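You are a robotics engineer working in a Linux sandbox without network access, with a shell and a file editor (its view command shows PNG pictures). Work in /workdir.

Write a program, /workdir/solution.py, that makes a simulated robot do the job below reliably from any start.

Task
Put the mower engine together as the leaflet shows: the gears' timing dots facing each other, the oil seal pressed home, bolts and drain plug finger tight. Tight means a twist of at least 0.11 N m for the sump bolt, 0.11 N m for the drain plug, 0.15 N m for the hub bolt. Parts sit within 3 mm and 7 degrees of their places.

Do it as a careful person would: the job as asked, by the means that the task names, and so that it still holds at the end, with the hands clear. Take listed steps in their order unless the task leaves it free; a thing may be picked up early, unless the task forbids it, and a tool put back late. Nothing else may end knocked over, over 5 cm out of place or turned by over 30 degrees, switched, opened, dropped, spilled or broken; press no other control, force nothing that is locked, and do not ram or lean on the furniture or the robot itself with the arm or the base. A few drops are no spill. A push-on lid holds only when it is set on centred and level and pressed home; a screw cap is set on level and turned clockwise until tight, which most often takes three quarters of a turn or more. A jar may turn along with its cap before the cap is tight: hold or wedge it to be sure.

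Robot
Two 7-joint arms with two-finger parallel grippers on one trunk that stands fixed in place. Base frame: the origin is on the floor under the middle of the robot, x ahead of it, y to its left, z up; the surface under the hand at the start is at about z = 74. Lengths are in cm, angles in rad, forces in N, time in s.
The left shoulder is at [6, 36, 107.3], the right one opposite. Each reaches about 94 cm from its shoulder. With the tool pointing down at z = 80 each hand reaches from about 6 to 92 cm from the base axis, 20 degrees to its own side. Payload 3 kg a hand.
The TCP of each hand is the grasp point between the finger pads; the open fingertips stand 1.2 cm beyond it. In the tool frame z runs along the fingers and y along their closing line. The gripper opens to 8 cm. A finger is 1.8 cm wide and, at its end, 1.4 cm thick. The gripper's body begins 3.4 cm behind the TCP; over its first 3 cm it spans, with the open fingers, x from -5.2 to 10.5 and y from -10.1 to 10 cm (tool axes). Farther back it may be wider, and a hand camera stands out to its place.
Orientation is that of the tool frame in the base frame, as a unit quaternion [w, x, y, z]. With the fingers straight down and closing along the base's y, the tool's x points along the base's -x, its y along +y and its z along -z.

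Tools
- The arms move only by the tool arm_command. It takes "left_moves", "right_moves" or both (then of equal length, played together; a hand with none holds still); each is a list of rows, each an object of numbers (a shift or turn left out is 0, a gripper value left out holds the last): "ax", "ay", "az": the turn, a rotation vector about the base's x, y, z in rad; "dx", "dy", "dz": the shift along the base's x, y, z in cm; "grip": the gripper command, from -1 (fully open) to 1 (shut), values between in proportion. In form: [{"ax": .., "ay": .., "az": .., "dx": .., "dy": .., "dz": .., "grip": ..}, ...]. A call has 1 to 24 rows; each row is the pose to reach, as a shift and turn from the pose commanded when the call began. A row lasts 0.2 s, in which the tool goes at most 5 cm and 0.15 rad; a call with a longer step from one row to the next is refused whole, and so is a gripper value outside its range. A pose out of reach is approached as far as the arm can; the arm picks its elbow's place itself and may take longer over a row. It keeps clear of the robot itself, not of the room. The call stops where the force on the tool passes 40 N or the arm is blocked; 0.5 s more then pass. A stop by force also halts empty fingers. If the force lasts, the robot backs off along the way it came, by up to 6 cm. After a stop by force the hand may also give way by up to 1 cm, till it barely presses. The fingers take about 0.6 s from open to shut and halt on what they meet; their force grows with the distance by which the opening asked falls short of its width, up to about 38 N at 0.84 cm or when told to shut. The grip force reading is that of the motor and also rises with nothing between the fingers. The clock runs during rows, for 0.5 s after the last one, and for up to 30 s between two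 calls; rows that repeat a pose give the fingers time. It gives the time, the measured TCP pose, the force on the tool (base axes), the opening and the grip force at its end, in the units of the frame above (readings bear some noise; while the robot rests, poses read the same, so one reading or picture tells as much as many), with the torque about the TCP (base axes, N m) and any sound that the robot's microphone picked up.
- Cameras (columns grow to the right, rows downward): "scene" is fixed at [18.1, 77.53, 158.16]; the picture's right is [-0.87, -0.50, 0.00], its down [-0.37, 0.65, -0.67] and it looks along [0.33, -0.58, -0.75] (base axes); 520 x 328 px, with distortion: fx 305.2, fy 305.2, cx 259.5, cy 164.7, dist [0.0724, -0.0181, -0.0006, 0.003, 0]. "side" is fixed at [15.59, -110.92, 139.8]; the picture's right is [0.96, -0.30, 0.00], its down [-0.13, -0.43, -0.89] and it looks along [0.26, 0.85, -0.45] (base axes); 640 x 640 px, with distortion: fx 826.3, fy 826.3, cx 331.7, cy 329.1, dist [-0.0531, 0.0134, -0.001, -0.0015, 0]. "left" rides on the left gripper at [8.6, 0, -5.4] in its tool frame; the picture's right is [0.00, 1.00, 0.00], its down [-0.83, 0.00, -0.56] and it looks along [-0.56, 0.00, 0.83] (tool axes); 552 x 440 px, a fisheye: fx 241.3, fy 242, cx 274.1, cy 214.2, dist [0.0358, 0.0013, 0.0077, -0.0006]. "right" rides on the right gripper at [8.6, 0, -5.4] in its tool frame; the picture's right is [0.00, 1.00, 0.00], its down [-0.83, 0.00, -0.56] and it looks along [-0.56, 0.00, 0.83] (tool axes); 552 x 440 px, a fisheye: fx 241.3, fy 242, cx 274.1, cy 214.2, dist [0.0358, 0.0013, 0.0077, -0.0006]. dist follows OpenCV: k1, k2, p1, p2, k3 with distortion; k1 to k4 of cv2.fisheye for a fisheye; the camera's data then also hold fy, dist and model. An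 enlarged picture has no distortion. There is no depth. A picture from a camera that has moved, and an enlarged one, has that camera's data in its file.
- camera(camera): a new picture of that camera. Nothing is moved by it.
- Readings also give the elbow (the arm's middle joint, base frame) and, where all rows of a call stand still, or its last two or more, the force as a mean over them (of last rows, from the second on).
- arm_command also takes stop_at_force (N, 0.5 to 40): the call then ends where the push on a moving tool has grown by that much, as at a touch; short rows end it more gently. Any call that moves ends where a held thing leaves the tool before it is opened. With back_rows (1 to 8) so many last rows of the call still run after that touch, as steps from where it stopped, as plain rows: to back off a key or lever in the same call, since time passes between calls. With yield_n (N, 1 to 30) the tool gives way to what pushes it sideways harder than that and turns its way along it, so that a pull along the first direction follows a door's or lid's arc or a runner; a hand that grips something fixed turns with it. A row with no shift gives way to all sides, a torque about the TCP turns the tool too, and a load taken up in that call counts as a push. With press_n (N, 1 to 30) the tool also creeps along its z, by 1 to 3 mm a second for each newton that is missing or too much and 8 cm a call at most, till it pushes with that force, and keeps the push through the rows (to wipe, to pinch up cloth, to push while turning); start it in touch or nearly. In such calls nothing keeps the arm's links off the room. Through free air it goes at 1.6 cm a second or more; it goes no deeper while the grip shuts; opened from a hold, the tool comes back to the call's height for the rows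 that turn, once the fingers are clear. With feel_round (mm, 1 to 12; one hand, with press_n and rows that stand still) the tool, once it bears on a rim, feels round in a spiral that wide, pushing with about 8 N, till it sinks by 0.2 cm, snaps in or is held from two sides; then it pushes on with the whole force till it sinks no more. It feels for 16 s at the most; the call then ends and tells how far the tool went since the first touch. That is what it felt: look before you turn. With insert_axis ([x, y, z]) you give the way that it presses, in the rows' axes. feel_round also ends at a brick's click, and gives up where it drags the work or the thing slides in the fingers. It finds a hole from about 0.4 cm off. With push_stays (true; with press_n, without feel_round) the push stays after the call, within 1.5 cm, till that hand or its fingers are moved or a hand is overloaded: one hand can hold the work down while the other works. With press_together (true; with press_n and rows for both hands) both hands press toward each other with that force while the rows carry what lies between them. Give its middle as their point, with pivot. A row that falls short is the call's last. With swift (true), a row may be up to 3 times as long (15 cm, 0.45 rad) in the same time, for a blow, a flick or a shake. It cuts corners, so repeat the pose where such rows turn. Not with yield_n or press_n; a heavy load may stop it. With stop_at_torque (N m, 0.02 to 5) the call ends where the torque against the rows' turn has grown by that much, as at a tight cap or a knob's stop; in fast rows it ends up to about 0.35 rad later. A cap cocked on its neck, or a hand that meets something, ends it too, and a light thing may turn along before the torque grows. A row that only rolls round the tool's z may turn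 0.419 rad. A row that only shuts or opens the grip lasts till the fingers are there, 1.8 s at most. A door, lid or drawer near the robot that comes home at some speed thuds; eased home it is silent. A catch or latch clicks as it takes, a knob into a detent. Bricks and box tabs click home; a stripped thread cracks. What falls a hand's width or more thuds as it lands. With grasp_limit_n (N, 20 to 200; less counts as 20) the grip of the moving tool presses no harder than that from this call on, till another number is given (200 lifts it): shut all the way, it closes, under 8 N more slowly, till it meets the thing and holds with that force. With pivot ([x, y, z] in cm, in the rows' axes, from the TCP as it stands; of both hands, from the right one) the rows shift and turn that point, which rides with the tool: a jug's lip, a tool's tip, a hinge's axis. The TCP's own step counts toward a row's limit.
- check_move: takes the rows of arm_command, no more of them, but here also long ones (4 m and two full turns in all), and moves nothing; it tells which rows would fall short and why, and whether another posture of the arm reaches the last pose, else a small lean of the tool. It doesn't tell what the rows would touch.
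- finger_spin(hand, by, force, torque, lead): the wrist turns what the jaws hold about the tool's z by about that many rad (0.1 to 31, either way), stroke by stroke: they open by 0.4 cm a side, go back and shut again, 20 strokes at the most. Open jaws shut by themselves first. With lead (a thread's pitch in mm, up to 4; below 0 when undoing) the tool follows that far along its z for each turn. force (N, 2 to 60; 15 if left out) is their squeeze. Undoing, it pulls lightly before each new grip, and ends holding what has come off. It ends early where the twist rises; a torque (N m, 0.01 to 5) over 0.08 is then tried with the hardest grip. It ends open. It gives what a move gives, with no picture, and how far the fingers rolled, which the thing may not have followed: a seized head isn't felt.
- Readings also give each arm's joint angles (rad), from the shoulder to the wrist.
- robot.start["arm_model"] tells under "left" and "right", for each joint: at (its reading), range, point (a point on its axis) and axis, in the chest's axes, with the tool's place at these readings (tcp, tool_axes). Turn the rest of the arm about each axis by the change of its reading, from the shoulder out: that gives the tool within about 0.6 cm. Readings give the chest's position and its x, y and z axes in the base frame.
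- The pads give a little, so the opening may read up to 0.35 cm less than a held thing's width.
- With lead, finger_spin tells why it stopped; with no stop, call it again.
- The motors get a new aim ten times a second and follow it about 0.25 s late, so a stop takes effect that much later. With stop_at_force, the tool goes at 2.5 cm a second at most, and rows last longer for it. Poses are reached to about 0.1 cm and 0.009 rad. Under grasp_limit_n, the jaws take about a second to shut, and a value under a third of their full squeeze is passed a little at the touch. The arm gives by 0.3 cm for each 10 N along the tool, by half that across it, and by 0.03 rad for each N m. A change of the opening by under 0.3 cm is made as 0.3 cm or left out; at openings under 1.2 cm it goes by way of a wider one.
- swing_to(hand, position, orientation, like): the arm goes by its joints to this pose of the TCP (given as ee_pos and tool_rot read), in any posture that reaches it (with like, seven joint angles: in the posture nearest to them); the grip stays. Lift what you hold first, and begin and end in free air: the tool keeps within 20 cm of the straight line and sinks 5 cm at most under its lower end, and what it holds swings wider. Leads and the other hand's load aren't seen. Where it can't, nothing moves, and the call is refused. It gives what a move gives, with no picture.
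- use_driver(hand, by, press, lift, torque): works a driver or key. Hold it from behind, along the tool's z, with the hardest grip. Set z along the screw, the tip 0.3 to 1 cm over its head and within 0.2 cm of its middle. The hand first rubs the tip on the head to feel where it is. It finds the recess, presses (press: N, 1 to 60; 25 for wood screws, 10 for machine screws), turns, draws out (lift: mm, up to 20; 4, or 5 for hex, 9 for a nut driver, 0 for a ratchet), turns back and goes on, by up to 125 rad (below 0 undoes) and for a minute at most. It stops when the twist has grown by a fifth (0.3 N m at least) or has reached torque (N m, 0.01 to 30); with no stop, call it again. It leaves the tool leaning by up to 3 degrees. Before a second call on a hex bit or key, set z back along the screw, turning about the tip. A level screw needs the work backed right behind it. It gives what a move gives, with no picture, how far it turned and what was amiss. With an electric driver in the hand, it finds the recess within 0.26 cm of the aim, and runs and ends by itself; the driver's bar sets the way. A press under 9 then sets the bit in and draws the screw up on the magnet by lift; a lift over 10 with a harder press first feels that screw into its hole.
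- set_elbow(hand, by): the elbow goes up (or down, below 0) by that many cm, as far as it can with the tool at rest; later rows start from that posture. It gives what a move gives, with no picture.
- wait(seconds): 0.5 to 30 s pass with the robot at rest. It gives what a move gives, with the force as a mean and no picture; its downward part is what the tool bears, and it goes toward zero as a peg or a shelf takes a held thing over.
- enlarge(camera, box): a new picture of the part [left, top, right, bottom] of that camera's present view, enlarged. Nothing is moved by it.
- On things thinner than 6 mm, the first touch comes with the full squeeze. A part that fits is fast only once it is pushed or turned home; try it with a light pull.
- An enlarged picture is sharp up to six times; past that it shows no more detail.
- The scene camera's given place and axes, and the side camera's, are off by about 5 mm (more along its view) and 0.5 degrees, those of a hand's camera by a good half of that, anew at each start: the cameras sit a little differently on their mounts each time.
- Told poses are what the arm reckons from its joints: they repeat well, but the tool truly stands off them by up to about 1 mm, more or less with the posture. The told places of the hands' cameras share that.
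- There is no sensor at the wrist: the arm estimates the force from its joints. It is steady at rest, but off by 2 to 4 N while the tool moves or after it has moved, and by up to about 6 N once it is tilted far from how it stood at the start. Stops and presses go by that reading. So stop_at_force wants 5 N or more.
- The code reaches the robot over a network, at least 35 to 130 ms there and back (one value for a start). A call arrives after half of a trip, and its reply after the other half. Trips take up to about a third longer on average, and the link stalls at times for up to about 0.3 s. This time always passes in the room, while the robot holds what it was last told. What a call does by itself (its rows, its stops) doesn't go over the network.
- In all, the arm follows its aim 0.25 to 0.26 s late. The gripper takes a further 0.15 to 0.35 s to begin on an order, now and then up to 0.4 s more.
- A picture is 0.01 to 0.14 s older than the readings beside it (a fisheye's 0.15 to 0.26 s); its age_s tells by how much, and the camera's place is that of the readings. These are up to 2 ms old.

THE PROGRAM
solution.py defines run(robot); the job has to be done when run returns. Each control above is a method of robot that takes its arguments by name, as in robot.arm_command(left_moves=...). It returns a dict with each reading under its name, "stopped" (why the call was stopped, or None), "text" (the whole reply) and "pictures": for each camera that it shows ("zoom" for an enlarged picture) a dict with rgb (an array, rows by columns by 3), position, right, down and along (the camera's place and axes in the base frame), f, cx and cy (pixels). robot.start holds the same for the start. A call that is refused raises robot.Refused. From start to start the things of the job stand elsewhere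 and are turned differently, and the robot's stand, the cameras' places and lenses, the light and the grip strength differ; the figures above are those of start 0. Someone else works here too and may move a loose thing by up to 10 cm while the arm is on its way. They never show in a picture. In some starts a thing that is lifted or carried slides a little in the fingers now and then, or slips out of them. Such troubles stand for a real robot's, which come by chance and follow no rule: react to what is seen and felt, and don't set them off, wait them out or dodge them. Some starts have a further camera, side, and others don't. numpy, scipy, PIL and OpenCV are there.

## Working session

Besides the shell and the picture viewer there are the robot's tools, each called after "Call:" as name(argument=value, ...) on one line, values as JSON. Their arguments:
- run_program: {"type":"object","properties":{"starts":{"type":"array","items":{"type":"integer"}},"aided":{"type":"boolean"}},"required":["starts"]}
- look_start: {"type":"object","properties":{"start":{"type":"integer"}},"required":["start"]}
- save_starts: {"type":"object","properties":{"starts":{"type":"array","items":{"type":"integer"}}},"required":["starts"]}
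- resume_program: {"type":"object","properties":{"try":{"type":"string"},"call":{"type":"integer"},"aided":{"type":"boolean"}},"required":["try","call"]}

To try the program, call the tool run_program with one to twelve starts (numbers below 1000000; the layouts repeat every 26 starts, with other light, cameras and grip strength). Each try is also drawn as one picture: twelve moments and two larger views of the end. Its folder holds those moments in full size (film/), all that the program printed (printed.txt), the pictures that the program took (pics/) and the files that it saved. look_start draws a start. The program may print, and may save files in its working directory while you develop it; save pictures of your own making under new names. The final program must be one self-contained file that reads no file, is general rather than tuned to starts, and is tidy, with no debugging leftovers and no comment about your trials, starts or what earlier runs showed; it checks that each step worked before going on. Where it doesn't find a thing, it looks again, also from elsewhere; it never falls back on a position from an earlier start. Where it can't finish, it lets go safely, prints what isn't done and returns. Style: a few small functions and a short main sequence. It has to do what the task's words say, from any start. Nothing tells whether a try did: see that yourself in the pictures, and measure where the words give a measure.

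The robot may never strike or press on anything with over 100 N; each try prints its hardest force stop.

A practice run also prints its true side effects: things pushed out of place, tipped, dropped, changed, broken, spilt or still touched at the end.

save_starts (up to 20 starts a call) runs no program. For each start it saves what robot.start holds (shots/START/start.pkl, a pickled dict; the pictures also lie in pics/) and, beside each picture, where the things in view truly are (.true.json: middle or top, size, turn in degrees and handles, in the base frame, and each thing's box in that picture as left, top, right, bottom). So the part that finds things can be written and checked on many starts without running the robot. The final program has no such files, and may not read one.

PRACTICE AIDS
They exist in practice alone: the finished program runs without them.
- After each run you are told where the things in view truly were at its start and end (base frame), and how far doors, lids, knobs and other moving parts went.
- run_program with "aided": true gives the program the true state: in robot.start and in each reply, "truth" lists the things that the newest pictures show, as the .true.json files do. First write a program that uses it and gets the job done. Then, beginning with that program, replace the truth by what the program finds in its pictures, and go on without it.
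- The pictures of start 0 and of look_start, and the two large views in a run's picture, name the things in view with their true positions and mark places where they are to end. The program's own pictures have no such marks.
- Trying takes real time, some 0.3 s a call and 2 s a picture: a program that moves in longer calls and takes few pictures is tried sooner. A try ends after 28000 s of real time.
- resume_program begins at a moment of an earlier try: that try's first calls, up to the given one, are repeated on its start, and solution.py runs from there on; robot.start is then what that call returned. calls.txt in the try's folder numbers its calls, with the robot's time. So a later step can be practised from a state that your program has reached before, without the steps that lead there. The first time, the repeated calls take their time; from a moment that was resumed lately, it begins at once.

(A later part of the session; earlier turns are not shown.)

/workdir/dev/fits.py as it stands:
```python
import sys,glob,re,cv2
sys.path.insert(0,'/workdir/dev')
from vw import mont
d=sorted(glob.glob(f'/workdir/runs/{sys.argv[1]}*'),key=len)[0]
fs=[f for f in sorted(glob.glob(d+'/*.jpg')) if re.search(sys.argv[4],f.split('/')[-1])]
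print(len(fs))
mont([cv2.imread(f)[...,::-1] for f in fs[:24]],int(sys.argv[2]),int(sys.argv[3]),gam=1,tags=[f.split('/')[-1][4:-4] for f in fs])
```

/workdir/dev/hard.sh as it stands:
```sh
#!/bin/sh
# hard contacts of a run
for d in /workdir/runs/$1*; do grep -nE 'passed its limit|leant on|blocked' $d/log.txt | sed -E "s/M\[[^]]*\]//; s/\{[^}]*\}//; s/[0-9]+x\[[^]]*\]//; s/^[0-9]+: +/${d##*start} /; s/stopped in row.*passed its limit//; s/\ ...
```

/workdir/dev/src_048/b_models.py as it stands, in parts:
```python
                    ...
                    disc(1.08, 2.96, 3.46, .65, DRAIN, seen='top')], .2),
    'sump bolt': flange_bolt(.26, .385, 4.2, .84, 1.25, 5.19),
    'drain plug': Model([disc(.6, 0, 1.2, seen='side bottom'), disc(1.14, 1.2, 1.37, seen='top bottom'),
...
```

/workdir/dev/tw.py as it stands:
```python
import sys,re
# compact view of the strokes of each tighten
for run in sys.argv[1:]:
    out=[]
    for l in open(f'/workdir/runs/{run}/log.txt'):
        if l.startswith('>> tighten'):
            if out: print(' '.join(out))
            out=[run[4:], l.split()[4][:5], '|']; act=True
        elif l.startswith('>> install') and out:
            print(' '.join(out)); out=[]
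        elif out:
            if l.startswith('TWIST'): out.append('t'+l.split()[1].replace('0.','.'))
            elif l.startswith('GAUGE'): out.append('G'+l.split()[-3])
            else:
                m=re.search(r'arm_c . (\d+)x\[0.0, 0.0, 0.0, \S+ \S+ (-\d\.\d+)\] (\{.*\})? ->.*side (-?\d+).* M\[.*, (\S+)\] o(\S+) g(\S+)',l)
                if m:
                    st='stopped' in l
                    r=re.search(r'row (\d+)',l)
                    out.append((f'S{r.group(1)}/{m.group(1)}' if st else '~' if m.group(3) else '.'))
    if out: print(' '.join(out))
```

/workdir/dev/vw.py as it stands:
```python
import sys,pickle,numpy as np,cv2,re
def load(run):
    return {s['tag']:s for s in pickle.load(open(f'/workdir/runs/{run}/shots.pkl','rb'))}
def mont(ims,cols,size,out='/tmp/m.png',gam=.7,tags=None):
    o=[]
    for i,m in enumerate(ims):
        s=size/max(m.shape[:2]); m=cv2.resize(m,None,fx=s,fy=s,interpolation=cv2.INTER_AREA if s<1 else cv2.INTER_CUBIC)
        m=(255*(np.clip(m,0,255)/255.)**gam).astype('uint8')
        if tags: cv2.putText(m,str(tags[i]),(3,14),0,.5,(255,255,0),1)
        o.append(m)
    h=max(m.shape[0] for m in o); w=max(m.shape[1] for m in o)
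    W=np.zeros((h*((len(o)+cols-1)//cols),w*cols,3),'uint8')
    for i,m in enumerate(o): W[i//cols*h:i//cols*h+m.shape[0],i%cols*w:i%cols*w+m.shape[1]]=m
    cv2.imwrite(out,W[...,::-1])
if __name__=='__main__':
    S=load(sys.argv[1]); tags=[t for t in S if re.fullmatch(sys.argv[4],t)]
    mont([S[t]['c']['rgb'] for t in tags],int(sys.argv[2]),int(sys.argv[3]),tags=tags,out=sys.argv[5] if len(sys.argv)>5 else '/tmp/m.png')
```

```bash
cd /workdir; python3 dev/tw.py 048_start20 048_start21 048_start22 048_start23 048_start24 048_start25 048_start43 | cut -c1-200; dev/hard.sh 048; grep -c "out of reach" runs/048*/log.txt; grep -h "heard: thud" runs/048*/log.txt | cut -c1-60
```

```text
start20 sump | . . . . . . . . G7.29 . . . S2/6 t.00 t-.00 t-.01 S3/6 t-.04 t.03 t.05 ~ ~ ~ G7.02 ~ ~ ~ S6/6 t-.04 t.25 S3/6 t-.08 t.03 t.24 G7.01
start20 sump | . . . . . . . . G7.27 . . ~ ~ ~ ~ ~ ~ G6.94 ~ S6/6 t-.11 t-.02 t.22 S2/6 t-.07 t.27 G7.00
start20 sump | . . . . . . . . G7.39 . . . . . ~ ~ ~ G7.21 . ~ ~ ~ ~ S5/5 t-.18 t-.10 t.17 S3/5 t-.15 t.03 t.27 G6.91
start20 sump | . . . . . . . . G7.34 . . . . ~ ~ ~ ~ G7.01 ~ ~ S3/6 t-.16 t.01 t.25 S2/6 t.27 G6.84 G6.80 G6.71
start20 drain | . . . . . . . . G10.77 . . . . S5/5 t.00 t.00 t.06 ~ ~ S3/5 t.01 t.01 t-.00 G10.58 S4/5 t.00 t.00 t.01 ~ S5/5 t.15 t.34 S2/5 t.32 G10.42
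start20 hub | . . . . . . . . G17.01 . . . . . . . ~ G16.65 ~ S6/6 S2/6 t.28 S2/6 t-.02 t.37 G16.47
start21 sump | . . . . . . . . G7.31 . . . ~ ~ ~ ~ ~ G6.94 ~ S6/6 t-.04 t-.04 t.15 S4/6 t-.06 t.15 t.17 S3/6 t-.13 t.12 t.13 S4/6 t-.05 t.14 t.13 S3/6 t.10 t.09 t-.02 S5/6 t-.03 t.18 G6.92
start21 sump | . . . . . . . . G7.26 . . ~ ~ ~ ~ ~ ~ G6.95 ~ ~ S4/6 t-.08 t.24 S3/6 t-.02 t.20 G6.98
start21 sump | . . . . . . . . G7.26 . . ~ ~ ~ ~ ~ ~ G7.01 ~ ~ ~ ~ ~ ~ ~ ~ G7.00 ~ S5/5 t.17 S5/5 t.18 G7.00
start21 sump | . . . . . . . . G7.26 . . ~ ~ ~ ~ ~ ~ G6.92 ~ ~ S3/6 t-.08 t.07 t.14 S3/6 t-.08 t.10 t.13 S3/6 t-.14 t.04 t.17 S3/6 t-.09 t.15 G7.00 G6.82 G6.84
start21 drain | . . . . . . . . G10.79 . . . . . ~ ~ ~ G10.54 ~ ~ S3/5 t-.13 t-.05 t.21 S2/5 t.22 G10.48
start21 hub | . . . . . . . . G17.13 . . . . . . . . G16.76 . . S2/6 t.21 S2/6 t.27 G16.46
start22 sump | . . . . . . . . G7.28 . . . ~ S6/6 t-.02 t-.01 t-.00 ~ ~ ~ G6.99 ~ ~ S2/6 t-.09 t.20 S2/6 t-.23 t.19 G7.01
start22 sump | . . . . . . . . G7.39 . . . . . S3/6 t.00 t-.02 t-.01 S3/6 t-.04 t-.02 t.00 ~ G6.98 ~ S3/6 t-.02 t-.02 t-.01 ~ ~ S3/6 t-.29 t-.10 t.14 S2/6 t.21 S2/6 t.21 G6.92
start22 sump | . . . . . . . . G7.58 . . . . . . . . G7.27 . . . . S3/3 ~ ~ ~ G7.24 . . . S2/3 t.01 t.01 t-.00 ~ S3/3 t-.07 t-.00 t-.02 ~ ~ G6.91 ~ ~ ~ ~ S3/3 S2/3 t.14 t.08 t.12 S2/3 t.16 S2/3 t.19 G
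start22 sump | . . . . . . . . G7.35 . . . . S3/6 t-.01 t-.00 t-.00 S3/6 t-.02 t-.01 t-.02 S6/6 t-.02 t-.02 t-.02 ~ G7.01 ~ ~ ~ S3/6 t.19 S3/6 t-.17 t.13 t.24 G6.93 G6.65 G6.85
start22 drain | . . . . . . . . G10.79 . . . . . ~ ~ ~ G10.45 ~ ~ ~ S3/5 t-.15 t.17 S2/5 t.23 G10.42
start22 hub | . . . . . . . . G16.90 . . . . ~ ~ ~ S2/6 t.10 t-.01 t-.01 G16.61 S4/6 t.09 t-.13 t.14 S5/6 t.00 t-.02 t-.02 S3/6 t-.02 t-.02 t-.02 S4/6 t-.09 t-.00 t.19 S2/6 t.40 S2/6 t.41 G16.45
start23 sump | . . . . . . . . G7.34 . . . . ~ S6/6 t-.04 t-.01 t.06 ~ ~ G7.07 ~ ~ S5/6 t-.18 t-.08 t.29 S3/6 t-.14 t-.13 t.20 G6.97
start23 sump | . . . . . . . . G7.32 . . . . S6/6 t-.01 t-.00 t-.01 ~ ~ ~ G7.01 ~ ~ S6/6 t-.14 t.01 t.08 S3/6 t-.11 t-.15 t.15 S4/6 t-.14 t-.07 t.30 S2/6 t.10 t.05 t-.17 S4/6 t.19 G7.02
start23 sump | . . . . . . . . G7.45 . . . . . . . . G7.34 . . . . . . . . G7.20 . ~ ~ ~ ~ ~ ~ S3/3 G6.97 ~ ~ ~ ~ S3/3 t-.20 t-.04 t.16 S3/3 t-.17 t.10 t.23 G7.03
start23 sump | . . . . . . . . G7.23 . . S5/6 t-.02 t.00 t-.02 ~ ~ ~ ~ ~ G7.11 ~ ~ S3/6 t-.02 t.00 t-.04 S6/6 t-.12 t-.11 t.27 S3/6 t-.10 t-.05 t.21 G6.94 G6.60 G6.80
start23 drain | . . . . . . . . G10.79 . . . . . ~ S3/5 t-.01 t.01 t-.00 ~ G10.48 ~ ~ ~ S3/5 t.09 t.24 S2/5 t.55 G10.44
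start23 hub | . . . . . . . . G16.88 . . . . S6/6 ~ ~ ~ G16.59 ~ ~ S2/6 t.28 S2/6 t-.10 t.51 G16.61
start24 sump | . . . . . . . . G7.33 . . . . ~ ~ S6/6 t-.02 t.00 t-.01 ~ G7.00 ~ ~ S3/6 t-.00 t.16 S4/6 t-.11 t.17 G6.98
start24 sump | . . . . . . . . G7.26 . . ~ ~ S4/6 t.01 t.01 t.03 ~ ~ ~ G6.96 ~ ~ S4/6 t-.10 t-.02 t.08 S3/6 t.21 S2/6 t.25 G7.01
start24 sump | . . . . . . . . G7.38 . . . . . ~ S4/5 t.02 t-.02 t-.01 ~ G7.16 ~ ~ S5/5 t-.01 t-.02 t.00 ~ S4/5 t-.14 t-.02 t-.04 S5/5 t-.02 t.01 t-.01 S3/5 t.10 t.02 t-.02 S5/5 t-.01 t-.03 t-.02 G7.0
start24 sump | . . . . . . . . G7.36 . . . . . ~ ~ ~ G7.10 ~ ~ S2/6 t.15 S6/6 S4/6 t-.17 t.13 t.14 S2/6 t.10 t.05 t-.07 ~ ~ G7.00 ~ S6/6 S6/6 ~ S5/6 t-.19 t.10 t.23 G7.06 G6.83 G6.79
start24 drain | . . . . . . . . G10.81 . . . . . S3/5 t-.00 t-.01 t-.01 ~ ~ G10.52 ~ S4/5 t.02 t.00 t-.00 ~ S5/5 t.26 S2/5 t.21 G10.41
start24 hub | . . . . . . . . G17.09 . . . . . . . . G16.70 . S6/6 t.01 t-.01 t-.01 S3/6 t.37 S2/6 t.30 G16.44
start25 sump | . . . . . . . . G7.38 . . . . . ~ ~ ~ G7.05 ~ S6/6 S2/6 t-.11 t.23 S3/6 t-.13 t.02 t.19 G7.00
start25 sump | . . . . . . . . G7.31 . . . ~ ~ ~ S3/6 t-.02 t.02 t-.01 ~ G7.07 S3/6 t-.02 t-.03 t-.03 ~ ~ S4/6 t-.17 t-.11 t.20 ~ S2/6 t-.03 t.26 G6.99
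start25 sump | . . . . . . . . G7.49 . . . . . . . . G7.25 . . S3/5 t.01 t-.01 t-.02 ~ ~ ~ ~ ~ G6.92 S4/5 t-.16 t.12 t.17 S5/5 t.15 G6.99
start25 sump | . . . . . . . . G7.44 . . . . . . . ~ G6.91 ~ ~ S2/6 t-.05 t.11 t.16 S3/6 t-.22 t.14 t.16 G6.85 G6.93 G6.69
start25 drain | . . . . . . . . G10.79 . . . . . ~ ~ ~ G10.46 ~ S5/5 t.33 S2/5 t.22 G10.37
start25 hub | . . . . . . . . G16.98 . . . . . . ~ S5/6 t.03 t.01 t.00 G16.61 ~ ~ S3/6 t.03 t-.00 t-.02 S5/6 t-.26 t.16 t.26 S2/6 t.30 G16.56
start43 sump | . . . . . . . . G7.33 . . . . S4/6 t-.02 t-.02 t-.01 S5/6 t-.01 t-.02 t-.01 ~ ~ G7.07 S6/6 t-.01 t-.03 t-.02 S3/6 t-.01 t-.01 t-.02 ~ S6/6 t.17 S6/6 t.14 t.15 t.14 S3/6 t-.12 t.11 t.21 
start43 sump | . . . . . . . . G7.25 . . ~ ~ S5/6 t-.01 t-.02 t-.00 ~ ~ ~ G6.95 ~ ~ S6/6 t-.20 t-.10 t.12 S3/6 t-.16 t-.04 t.22 S3/6 t-.09 t.18 G6.87
start43 sump | . . . . . . . . G7.44 . . . . . . . . G7.43 . . . . . . . . G7.27 . . . . ~ S3/3 t-.02 t-.02 t-.01 ~ S3/3 t-.01 t-.01 t-.02 G7.13 ~ ~ ~ S3/3 S2/3 t.09 t.12 t.05 S2/3 t.20 S2/3 t.16 G6.8
start43 sump | . . . . . . . . G7.36 . . . . . ~ ~ ~ G7.10 ~ S4/6 t-.02 t-.02 t-.02 S5/6 t-.13 t.28 S2/6 t.28 G6.85 G6.78 G6.74
start43 drain | . . . . . . . . G10.78 . . . . ~ ~ ~ ~ G10.50 ~ S3/5 t-.01 t.01 t-.00 S3/5 t-.01 t-.01 t-.00 ~ S2/5 t.16 S2/5 t.08 t-.01 t-.15 S2/5 t.10 t.00 t-.09 S2/5 t.06 t-.01 t-.13 G10.46 S4/5 t-
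start43 hub | . . . . . . . . G17.05 . . . . . . . . G16.64 S5/6 t-.03 t-.02 t-.02 ~ S3/6 t.31 S2/6 t.32 G16.55
23 1257 t2605 arm_c l   -> [0.91, -0.38, 21.5] side 149 tilt 74.1 F[-1.6, 0.6, 4.0]  o1.55 g43.1 w2  at 42 N 
runs/048_start20/log.txt:4
runs/048_start21/log.txt:1
runs/048_start22/log.txt:0
runs/048_start23/log.txt:1
runs/048_start24/log.txt:1
runs/048_start25/log.txt:1
runs/048_start43/log.txt:5
   281 t636 arm_c l 5x[1.6, -5.91, 0.0, -0.0, -0.0, 0.0] {'s
```

View /workdir/runs/048_start43/film.png

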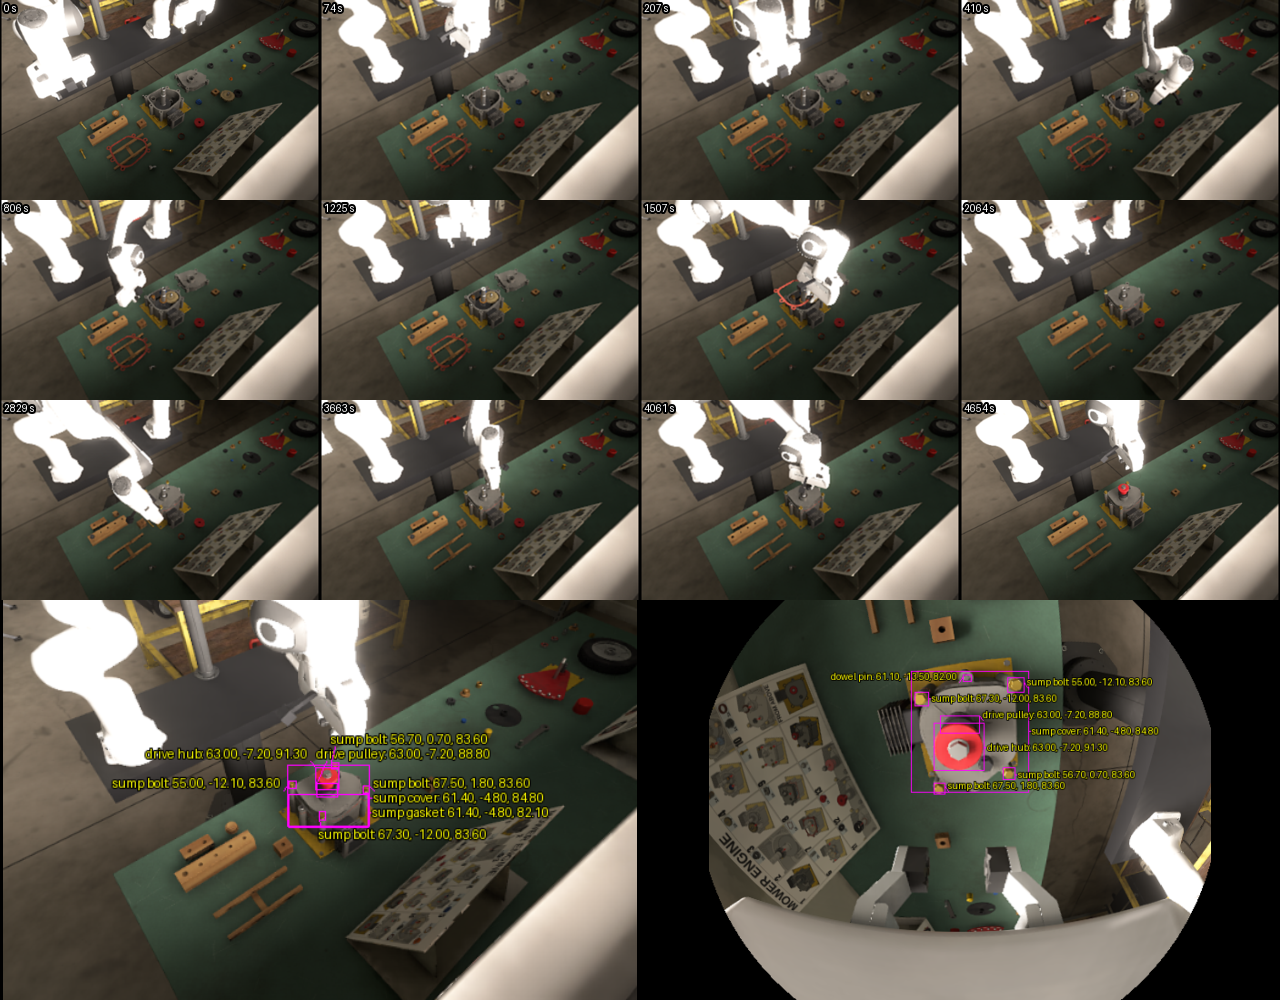

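```bash
cd /workdir; grep -nE "^(>> (install|approach|pick|shift|nudge|insert|set_down)|Trouble|REPLAN|EXAMINE|LEADS)" runs/048_start43/log.txt | sed -n '/install.*dowel/,/install.*gasket/p' | sed -E 's/^[0-9]+://; s/ t[0-9]+//; s/([0-9]\.[0-9]{2})[0-9]+/\1/g' | cut -c1-170
```

```text
>> install 262 dowel
>> approach 262 dowel@[-15.7, -16.0, 1.2] left cost 1.9 w1 o1.9 to [-0.9, 11.0, 6.8]/0
>> pick 271 dowel@[-15.7, -15.9, 1.2] left cost 1.9 w1 o1.9 to [-0.9, 11.0, 6.8]/0
>> insert 274 left cost 1.9 w1 o1.9 to [-0.9, 11.0, 6.8]/0
Trouble: the dowel slipped out.
EXAMINE 338 dowel@[0.0, 14.7, 0.5]/90 -> dowel@[-0.0, 14.7, 0.5]/90 score 0.72 halo 0.03 
>> install 338 dowel
>> approach 338 dowel@[-14.1, -3.2, 1.3] left cost 2.8 w1 o1.9 to [-1.9, -6.3, 6.8]/0
>> pick 346 dowel@[-14.1, -3.2, 1.2] left cost 2.8 w1 o1.9 to [-1.9, -6.3, 6.8]/0
>> insert 349 left cost 2.8 w1 o1.9 to [-1.9, -6.3, 6.8]/0
>> install 382 dowel
>> approach 382 dowel@[-0.0, 14.7, 0.5]/90 right cost 6.1 wNone o3.0 to [8.1, 20.8, 0.5]/90
>> shift 392 dowel@[-0.0, 14.6, 0.8]/91 right cost 6.1 wNone o3.0 to [8.1, 20.8, 0.5]/90
>> pick 392 dowel@[-0.0, 14.6, 0.8]/91 right cost 6.1 wNone o3.0 to [8.1, 20.8, 0.5]/90
>> set_down 395   
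>> approach 405 dowel@[8.2, 22.1, 0.8]/91 left cost 1.4 wNone o1.5 to [8.6, 21.0, 0.6]/91
>> shift 415 dowel@[8.2, 22.1, 0.5]/90 left cost 1.4 wNone o1.5 to [8.6, 21.0, 0.6]/91
>> pick 415 dowel@[8.2, 22.1, 0.5]/90 left cost 1.4 wNone o1.5 to [8.6, 21.0, 0.6]/91
>> set_down 418   
>> approach 426 dowel@[7.9, 22.0, 0.5]/90 left cost 2.0 wNone o1.5 to [8.6, 21.0, 0.5]/90
>> shift 435 dowel@[7.9, 22.0, 0.5]/90 left cost 2.0 wNone o1.5 to [8.6, 21.0, 0.5]/90
>> pick 435 dowel@[7.9, 22.0, 0.5]/90 left cost 2.0 wNone o1.5 to [8.6, 21.0, 0.5]/90
>> set_down 438   
>> approach 445 dowel@[7.9, 21.9, 0.5]/90 left cost 2.0 wNone o1.5 to [8.6, 21.0, 0.5]/90
REPLAN
>> approach 454 dowel@[8.0, 21.9, 0.4]/91 left cost 1.8 wNone o1.75 to [8.6, 21.0, 0.5]/91
>> shift 463 dowel@[7.9, 21.9, 0.5]/90 left cost 1.8 wNone o1.75 to [8.6, 21.0, 0.5]/91
>> pick 463 dowel@[7.9, 21.9, 0.5]/90 left cost 1.8 wNone o1.75 to [8.6, 21.0, 0.5]/91
>> set_down 466   
>> approach 474 dowel@[8.0, 22.0, 0.5]/90 left cost 2.0 wNone o1.75 to [8.7, 21.0, 0.5]/90
>> shift 483 dowel@[8.0, 22.0, 0.5]/90 left cost 2.0 wNone o1.75 to [8.7, 21.0, 0.5]/90
>> pick 483 dowel@[8.0, 22.0, 0.5]/90 left cost 2.0 wNone o1.75 to [8.7, 21.0, 0.5]/90
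>> set_down 486   
>> approach 493 dowel@[8.0, 22.0, 0.5]/90 left cost 1.5 wNone o1.5 to [8.7, 21.1, 0.5]/90
>> shift 502 dowel@[8.0, 22.1, 0.5]/90 left cost 1.5 wNone o1.5 to [8.7, 21.1, 0.5]/90
>> pick 502 dowel@[8.0, 22.1, 0.5]/90 left cost 1.5 wNone o1.5 to [8.7, 21.1, 0.5]/90
>> set_down 505   
>> approach 512 dowel@[8.0, 22.0, 0.5]/90 left cost 1.9 wNone o1.5 to [8.7, 21.1, 0.5]/90
>> shift 521 dowel@[8.0, 22.0, 0.5]/90 left cost 1.9 wNone o1.5 to [8.7, 21.1, 0.5]/90
>> pick 521 dowel@[8.0, 22.0, 0.5]/90 left cost 1.9 wNone o1.5 to [8.7, 21.1, 0.5]/90
>> set_down 524   
>> approach 531 dowel@[8.0, 22.0, 0.5]/90 left cost 1.9 wNone o1.5 to [8.7, 21.1, 0.5]/90
>> shift 540 dowel@[8.0, 22.1, 0.5]/90 left cost 1.9 wNone o1.5 to [8.7, 21.1, 0.5]/90
>> pick 540 dowel@[8.0, 22.1, 0.5]/90 left cost 1.9 wNone o1.5 to [8.7, 21.1, 0.5]/90
>> set_down 543   
>> approach 550 dowel@[7.9, 22.0, 0.5]/90 left cost 1.9 wNone o1.5 to [8.7, 21.1, 0.5]/90
>> shift 559 dowel@[7.9, 22.0, 0.5]/90 left cost 1.9 wNone o1.5 to [8.7, 21.1, 0.5]/90
>> pick 559 dowel@[7.9, 22.0, 0.5]/90 left cost 1.9 wNone o1.5 to [8.7, 21.1, 0.5]/90
>> set_down 562   
Trouble: the dowel does not keep still.
>> install 619 dowel
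>> approach 619 dowel@[7.9, 21.9, 0.5]/90 left cost 2.8 wNone o1.75 to [10.7, 19.0, 0.5]/90
>> shift 627 dowel@[7.9, 22.0, 0.5]/90 left cost 2.8 wNone o1.75 to [10.7, 19.0, 0.5]/90
>> pick 627 dowel@[7.9, 22.0, 0.5]/90 left cost 2.8 wNone o1.75 to [10.7, 19.0, 0.5]/90
>> set_down 630   
>> approach 638 dowel@[9.9, 20.0, 0.5]/90 left cost 9.9 wNone o1.75 to [10.0, 20.0, 0.4]/0
>> shift 647 dowel@[9.9, 20.0, 0.5]/90 left cost 9.9 wNone o1.75 to [10.0, 20.0, 0.4]/0
>> pick 647 dowel@[9.9, 20.0, 0.5]/90 left cost 9.9 wNone o1.75 to [10.0, 20.0, 0.4]/0
>> set_down 650   
EXAMINE 671 dowel@[9.9, 20.0, 1.5] -> dowel@[9.9, 19.9, 1.2] score 0.71 halo 0.03 
>> approach 671 dowel@[9.9, 19.9, 1.2] left cost 2.3 w1 o1.9 to [-0.9, 11.0, 6.8]/0
>> pick 680 dowel@[9.9, 19.9, 1.2] left cost 2.3 w1 o1.9 to [-0.9, 11.0, 6.8]/0
>> insert 683 left cost 2.3 w1 o1.9 to [-0.9, 11.0, 6.8]/0
>> install 700 gasket
```

```bash
cd /workdir; grep -nE "^(>> (install|approach|pick|shift|nudge|insert|set_down)|Trouble|REPLAN|EXAMINE|LEADS)" runs/048_start43/log.txt | sed -n '/install.*sump bolt/,/install.*drain/p' | sed -E 's/^[0-9]+://; s/ t[0-9]+//; s/([0-9]\.[0-9]{2})[0-9]+/\1/g; s/sump bolt//g' | cut -c1-150
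```

```text
>> install 786 
>> approach 786 @[-17.2, -38.0, 0.7]/84 right cost 3.1 w0.76 o1.66 to [4.3, -4.8, 9.5]/0
>> pick 796 @[-17.1, -37.9, 0.7]/83 right cost 3.1 w0.76 o1.66 to [4.3, -4.8, 9.5]/0
>> insert 799 right cost 3.1 w0.76 o1.66 to [4.3, -4.8, 9.5]/0
>> install 815 
>> approach 815 @[-3.4, -44.6, 0.7]/84 right cost 2.4 wNone o1.25 to [-8.6, 22.2, 0.4]/84
>> shift 824 @[-3.3, -44.4, 0.7]/84 right cost 2.4 wNone o1.25 to [-8.6, 22.2, 0.4]/84
>> pick 824 @[-3.3, -44.4, 0.7]/84 right cost 2.4 wNone o1.25 to [-8.6, 22.2, 0.4]/84
>> set_down 827   
>> approach 843 @[-10.1, 20.0, 0.7]/83 left cost 3.1 w0.76 o1.66 to [-8.0, -4.9, 9.5]/0
>> pick 853 @[-10.1, 19.9, 0.6]/83 left cost 3.1 w0.76 o1.66 to [-8.0, -4.9, 9.5]/0
>> insert 856 left cost 3.1 w0.76 o1.66 to [-8.0, -4.9, 9.5]/0
>> install 873 
>> approach 873 @[2.8, -6.7, 1.2]/83 right cost 27.5 wNone o7.5 to [2.2, -9.1, 1.0]/83
REPLAN
>> approach 882 @[2.8, -6.7, 1.6]/75 right cost 12.8 wNone o7.5 to [5.0, -9.4, 0.4]/75
>> nudge 890 @[2.8, -6.8, 1.3]/84 right cost 12.8 wNone o7.5 to [5.0, -9.4, 0.4]/75
EXAMINE 903 @[2.4, -9.3, 1.3]/84 -> @[2.6, -7.0, 0.2]/82 score 0.59 halo 0.04 buried
Trouble: the  is not where it was pushed.
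EXAMINE 945 @[2.7, -6.8, 1.3]/84 -> @[2.7, -6.8, 1.2]/84 score 0.69 halo 0.00 
EXAMINE 954 @[19.2, -13.0, 0.6]/83 -> @[19.3, -12.8, 0.6]/83 score 0.61 halo 0.04 
>> install 954 
>> approach 954 @[19.3, -12.8, 0.6]/83 right cost 9.0 w0.76 o1.66 to [-6.3, 7.9, 9.5]/0
>> pick 962 @[19.3, -12.8, 0.7]/83 right cost 9.0 w0.76 o1.66 to [-6.3, 7.9, 9.5]/0
>> insert 965 right cost 9.0 w0.76 o1.66 to [-6.3, 7.9, 9.5]/0
>> install 985 
>> approach 985 @[2.7, -6.8, 1.2]/84 right cost 11.2 wNone o7.5 to [6.0, -9.0, 0.4]/84
>> nudge 994 @[2.7, -6.8, 1.3]/84 right cost 11.2 wNone o7.5 to [6.0, -9.0, 0.4]/84
EXAMINE 1007 @[3.5, -9.2, 1.3]/84 -> @[3.6, -6.4, 3.2]/180 score 0.49 halo 0.00 
>> approach 1007 @[3.6, -6.4, 3.2]/180 right cost 10.3 wNone o1.75 to [-10.0, 22.0, 0.4]/84
REPLAN
>> approach 1013 @[3.0, -6.8, 3.2]/180 right cost 8.1 wNone o1.75 to [-10.0, 22.0, 0.5]/84
REPLAN
>> approach 1019 @[1.9, -7.2, 3.2]/180 right cost 6.6 wNone o1.75 to [-10.0, 22.0, 0.4]/84
REPLAN
>> approach 1025 @[2.7, -6.8, 3.2]/180 right cost 7.7 wNone o1.75 to [-10.0, 22.0, 0.5]/84
REPLAN
>> approach 1031 @[2.9, -6.7, 3.2]/180 right cost 9.5 wNone o1.75 to [-10.0, 22.0, 0.7]/84
REPLAN
>> approach 1037 @[2.9, -6.7, 3.2]/180 right cost 10.3 wNone o1.75 to [-10.0, 22.0, 0.6]/84
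REPLAN
>> approach 1046 @[2.8, -6.8, 3.2]/180 right cost 8.1 wNone o1.75 to [-10.0, 22.0, 0.4]/84
REPLAN
>> approach 1055 @[2.7, -6.9, 3.2]/180 right cost 8.1 wNone o1.75 to [-10.0, 22.0, 0.5]/83
REPLAN
>> approach 1063 @[2.6, -7.0, 3.2]/180 right cost 6.0 wNone o1.75 to [-10.0, 22.0, 0.7]/88
REPLAN
Trouble: the  does not keep still.
EXAMINE 1110 @[2.9, -6.9, 1.3]/83 -> @[2.8, -6.8, 1.2]/84 score 0.66 halo 0.00 
>> install 1110 
>> approach 1110 @[2.8, -6.8, 1.2]/84 right cost 11.7 wNone o7.5 to [5.1, -9.2, 0.5]/84
>> nudge 1119 @[2.9, -6.9, 1.3]/83 right cost 11.7 wNone o7.5 to [5.1, -9.2, 0.5]/84
EXAMINE 1132 @[2.5, -9.4, 1.3]/83 -> @[1.8, -5.8, 1.3]/84 score 0.34 halo 0.00 
Trouble: the  is not where it was pushed.
EXAMINE 1173 @[2.7, -7.2, 1.3]/84 -> @[2.7, -7.2, 1.2]/84 score 0.75 halo 0.04 
>> install 1173 
>> approach 1173 @[2.7, -7.2, 1.2]/84 right cost 9.3 wNone o7.5 to [5.1, -9.7, 0.4]/84
>> nudge 1182 @[2.7, -7.3, 1.2]/84 right cost 9.3 wNone o7.5 to [5.1, -9.7, 0.4]/84
EXAMINE 1195 @[2.6, -9.8, 1.2]/84 -> @[2.5, -8.9, 1.0]/91 score 0.74 halo 0.04 
>> approach 1195 @[2.5, -8.9, 1.0]/91 right cost 8.5 wNone o5.75 to [-7.6, 21.1, 1.0]/91
REPLAN
>> approach 1204 @[2.5, -8.9, 0.9]/93 right cost 7.7 wNone o5.75 to [-8.4, 20.0, 1.1]/93
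>> shift 1213 @[2.5, -8.9, 1.0]/92 right cost 7.7 wNone o5.75 to [-8.4, 20.0, 1.1]/93
>> pick 1213 @[2.5, -8.9, 1.0]/92 right cost 7.7 wNone o5.75 to [-8.4, 20.0, 1.1]/93
>> set_down 1216   
Trouble: the  slipped out.
EXAMINE 1261 @[2.6, -10.5, 0.7]/84 -> @[2.6, -10.4, 0.6]/84 score 0.78 halo 0.04 
>> install 1261 
>> approach 1261 @[2.6, -10.4, 0.6]/84 right cost 6.0 wNone o5.75 to [-8.9, 24.3, 0.4]/84
>> shift 1270 @[2.6, -10.4, 0.7]/84 right cost 6.0 wNone o5.75 to [-8.9, 24.3, 0.4]/84
>> pick 1270 @[2.6, -10.4, 0.7]/84 right cost 6.0 wNone o5.75 to [-8.9, 24.3, 0.4]/84
>> set_down 1273   
EXAMINE 1295 @[-10.0, 22.0, 0.7]/84 -> @[-5.1, 22.1, 0.7]/83 score 0.75 halo 0.04 
>> approach 1295 @[-5.1, 22.1, 0.7]/83 left cost 7.0 w0.76 o1.66 to [4.5, 9.0, 9.7]/0
>> pick 1305 @[-5.2, 22.0, 0.6]/83 left cost 7.0 w0.76 o1.66 to [4.5, 9.0, 9.7]/0
>> insert 1308 left cost 7.0 w0.76 o1.66 to [4.5, 9.0, 9.7]/0
>> install 1727 drain plug
```

```bash
cd /workdir; for r in "890 896" "994 1000" "1119 1125" "1182 1188"; do dev/lg 048_start43 $r "arm_c|nudge" 210 | sed -E "s/'insert_axis': \[0,0,-1\]//; s/ g0.[0-9] w[0-9]+//" | head -7; done; python3 dev/fits.py 048_start43 4 380 'fit_(0890|0889|0903|0993|1007|1118|1132|1181|1195).*' ; ls runs/048_start43 | grep -E 'fit_(0890|0889|0903|0993|1007|1118|1132|1181|1195)' | tr '\n' ' '
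```

```text
>> nudge 890 t1947 sump bolt@[2.8,-6.8,1.3]/84 right cost 12.8 wNone o7.5 to [5.0,-9.4,0.4]/75
 891 t1949 arm_c r 2x[0.0,0.0,0.0] g7.5 -> [5.63,-6.72,10.99] side 117 tilt 56.5 F[-0.3,0.8,-2.4] o7.48
 892 t1952 arm_c r 14x[-0.0,0.0,-5.89] {'saf': 10.0} -> [5.58,-6.71,5.02] side 117 tilt 56.5 F[-1.7,-0.2,-2.6] o7.48
 893 t1954 arm_c r 4x[0.0,0.0,0.0] {'press_n': 4,'yield_n': 2,} -> [5.66,-6.79,4.65] side 116 tilt 56.5 F[-1.4,-1.5,5.3] o7.45
 894 t1956 arm_c r 10x[-0.43,-2.51,-0.0] {'press_n': 4,'yield_n': 10,} -> [5.17,-8.97,3.8] side 114 tilt 56.0 F[-0.1,4.9,3.0] o7.45
 895 t1958 arm_c r 3x[0.05,0.29,0.36] -> [5.23,-8.96,3.98] side 115 tilt 56.2 F[-0.6,0.1,-2.0] o7.48
 896 t1961 arm_c r 12x[0.0,0.0,29.98] -> [5.2,-8.89,34.01] side 115 tilt 56.0 F[-0.9,0.3,-2.7] o7.48
>> nudge 994 t2209 sump bolt@[2.7,-6.8,1.3]/84 right cost 11.2 wNone o7.5 to [6.0,-9.0,0.4]/84
 995 t2211 arm_c r 2x[0.0,0.0,0.0] g7.5 -> [6.66,-6.95,9.44] side 90 tilt 53.9 F[-1.3,0.1,-2.3] o7.48
 996 t2215 arm_c r 15x[0.02,-0.01,-6.22] {'saf': 10.0} -> [6.66,-7.01,3.23] side 90 tilt 53.9 F[-1.2,-0.2,-2.9] o7.48
 997 t2216 arm_c r 4x[0.0,0.0,0.0] {'press_n': 4,'yield_n': 2,} -> [6.73,-7.01,2.82] side 89 tilt 54.1 F[-2.4,-2.8,8.4] o7.51 g1.0 w1
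 998 t2219 arm_c r 10x[0.72,-2.33,-0.0] {'press_n': 4,'yield_n': 10,} -> [7.43,-9.12,1.86] side 89 tilt 53.5 F[-3.4,5.7,4.6] o7.51
 999 t2220 arm_c r 3x[-0.09,0.28,0.36] -> [7.36,-9.1,1.96] side 90 tilt 54.0 F[-1.2,0.5,-1.6] o7.48
 1000 t2224 arm_c r 12x[0.0,0.0,32.02] -> [7.31,-9.1,33.9] side 90 tilt 53.8 F[-0.3,-0.1,-2.7] o7.48
>> nudge 1119 t2466 sump bolt@[2.9,-6.9,1.3]/83 right cost 11.7 wNone o7.5 to [5.1,-9.2,0.5]/84
 1120 t2468 arm_c r 2x[0.0,0.0,0.0] g7.5 -> [6.81,-7.2,9.79] side 91 tilt 50.5 F[0.0,0.7,-2.9] o7.48
 1121 t2472 arm_c r 15x[0.0,0.01,-6.35] {'saf': 10.0} -> [6.8,-7.18,3.46] side 91 tilt 50.5 F[0.6,-0.8,-2.7] o7.48
 1122 t2473 arm_c r 4x[0.0,0.0,0.0] {'press_n': 4,'yield_n': 2,} -> [6.83,-7.19,3.12] side 90 tilt 50.6 F[-1.3,-0.6,4.6] o7.51
 1123 t2476 arm_c r 10x[-0.38,-2.46,-0.0] {'press_n': 4,'yield_n': 10,} -> [6.51,-9.44,1.89] side 89 tilt 50.1 F[0.2,5.2,4.5] o7.48
 1124 t2477 arm_c r 3x[0.04,0.29,0.36] -> [6.46,-9.4,1.94] side 90 tilt 50.3 F[-0.5,0.8,-1.2] o7.48
 1125 t2480 arm_c r 12x[0.0,0.0,32.05] -> [6.41,-9.43,34.04] side 90 tilt 50.2 F[-0.6,-0.2,-2.7] o7.48
>> nudge 1182 t2629 sump bolt@[2.7,-7.3,1.2]/84 right cost 9.3 wNone o7.5 to [5.1,-9.7,0.4]/84
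 1183 t2631 arm_c r 2x[0.0,0.0,0.0] g7.5 -> [6.56,-7.75,8.62] side 89 tilt 49.8 F[0.1,-0.6,-2.8] o7.48
 1184 t2635 arm_c r 13x[-0.0,-0.0,-5.2] {'saf': 10.0} -> [6.6,-7.75,3.41] side 89 tilt 49.8 F[0.5,-1.2,-3.3] o7.48
 1185 t2636 arm_c r 4x[0.0,0.0,0.0] {'press_n': 4,'yield_n': 2,} -> [6.52,-7.79,3.15] side 88 tilt 50.0 F[-0.1,-1.1,3.2] o7.48
 1186 t2639 arm_c r 10x[-0.17,-2.52,-0.0] {'press_n': 4,'yield_n': 10,} -> [6.36,-10.06,2.28] side 88 tilt 49.9 F[1.5,2.2,1.3] o7.45
 1187 t2640 arm_c r 3x[0.02,0.29,0.36] -> [6.35,-9.99,2.46] side 88 tilt 49.9 F[-1.0,-1.2,-2.9] o7.48
 1188 t2644 arm_c r 12x[0.0,0.0,31.51] -> [6.42,-9.92,33.95] side 88 tilt 49.9 F[-1.5,-1.5,-1.8] o7.48
12
fit_0890_331_sumpbolt.jpg fit_0890_332_sumpbolt.jpg fit_0890_333_sumpbolt.jpg fit_0890_334_sumpbolt.jpg fit_0903_3350_idsumpbolt.jpg fit_0903_3351_idsumpbolt.jpg fit_1007_3600_idsumpbolt.jpg fit_1007_3601_idsumpbolt.jpg fit_1132_3940_idsumpbolt.jpg fit_1132_3941_idsumpbolt.jpg fit_1195_4040_idsumpbolt.jpg fit_1195_4041_idsumpbolt.jpg 
```

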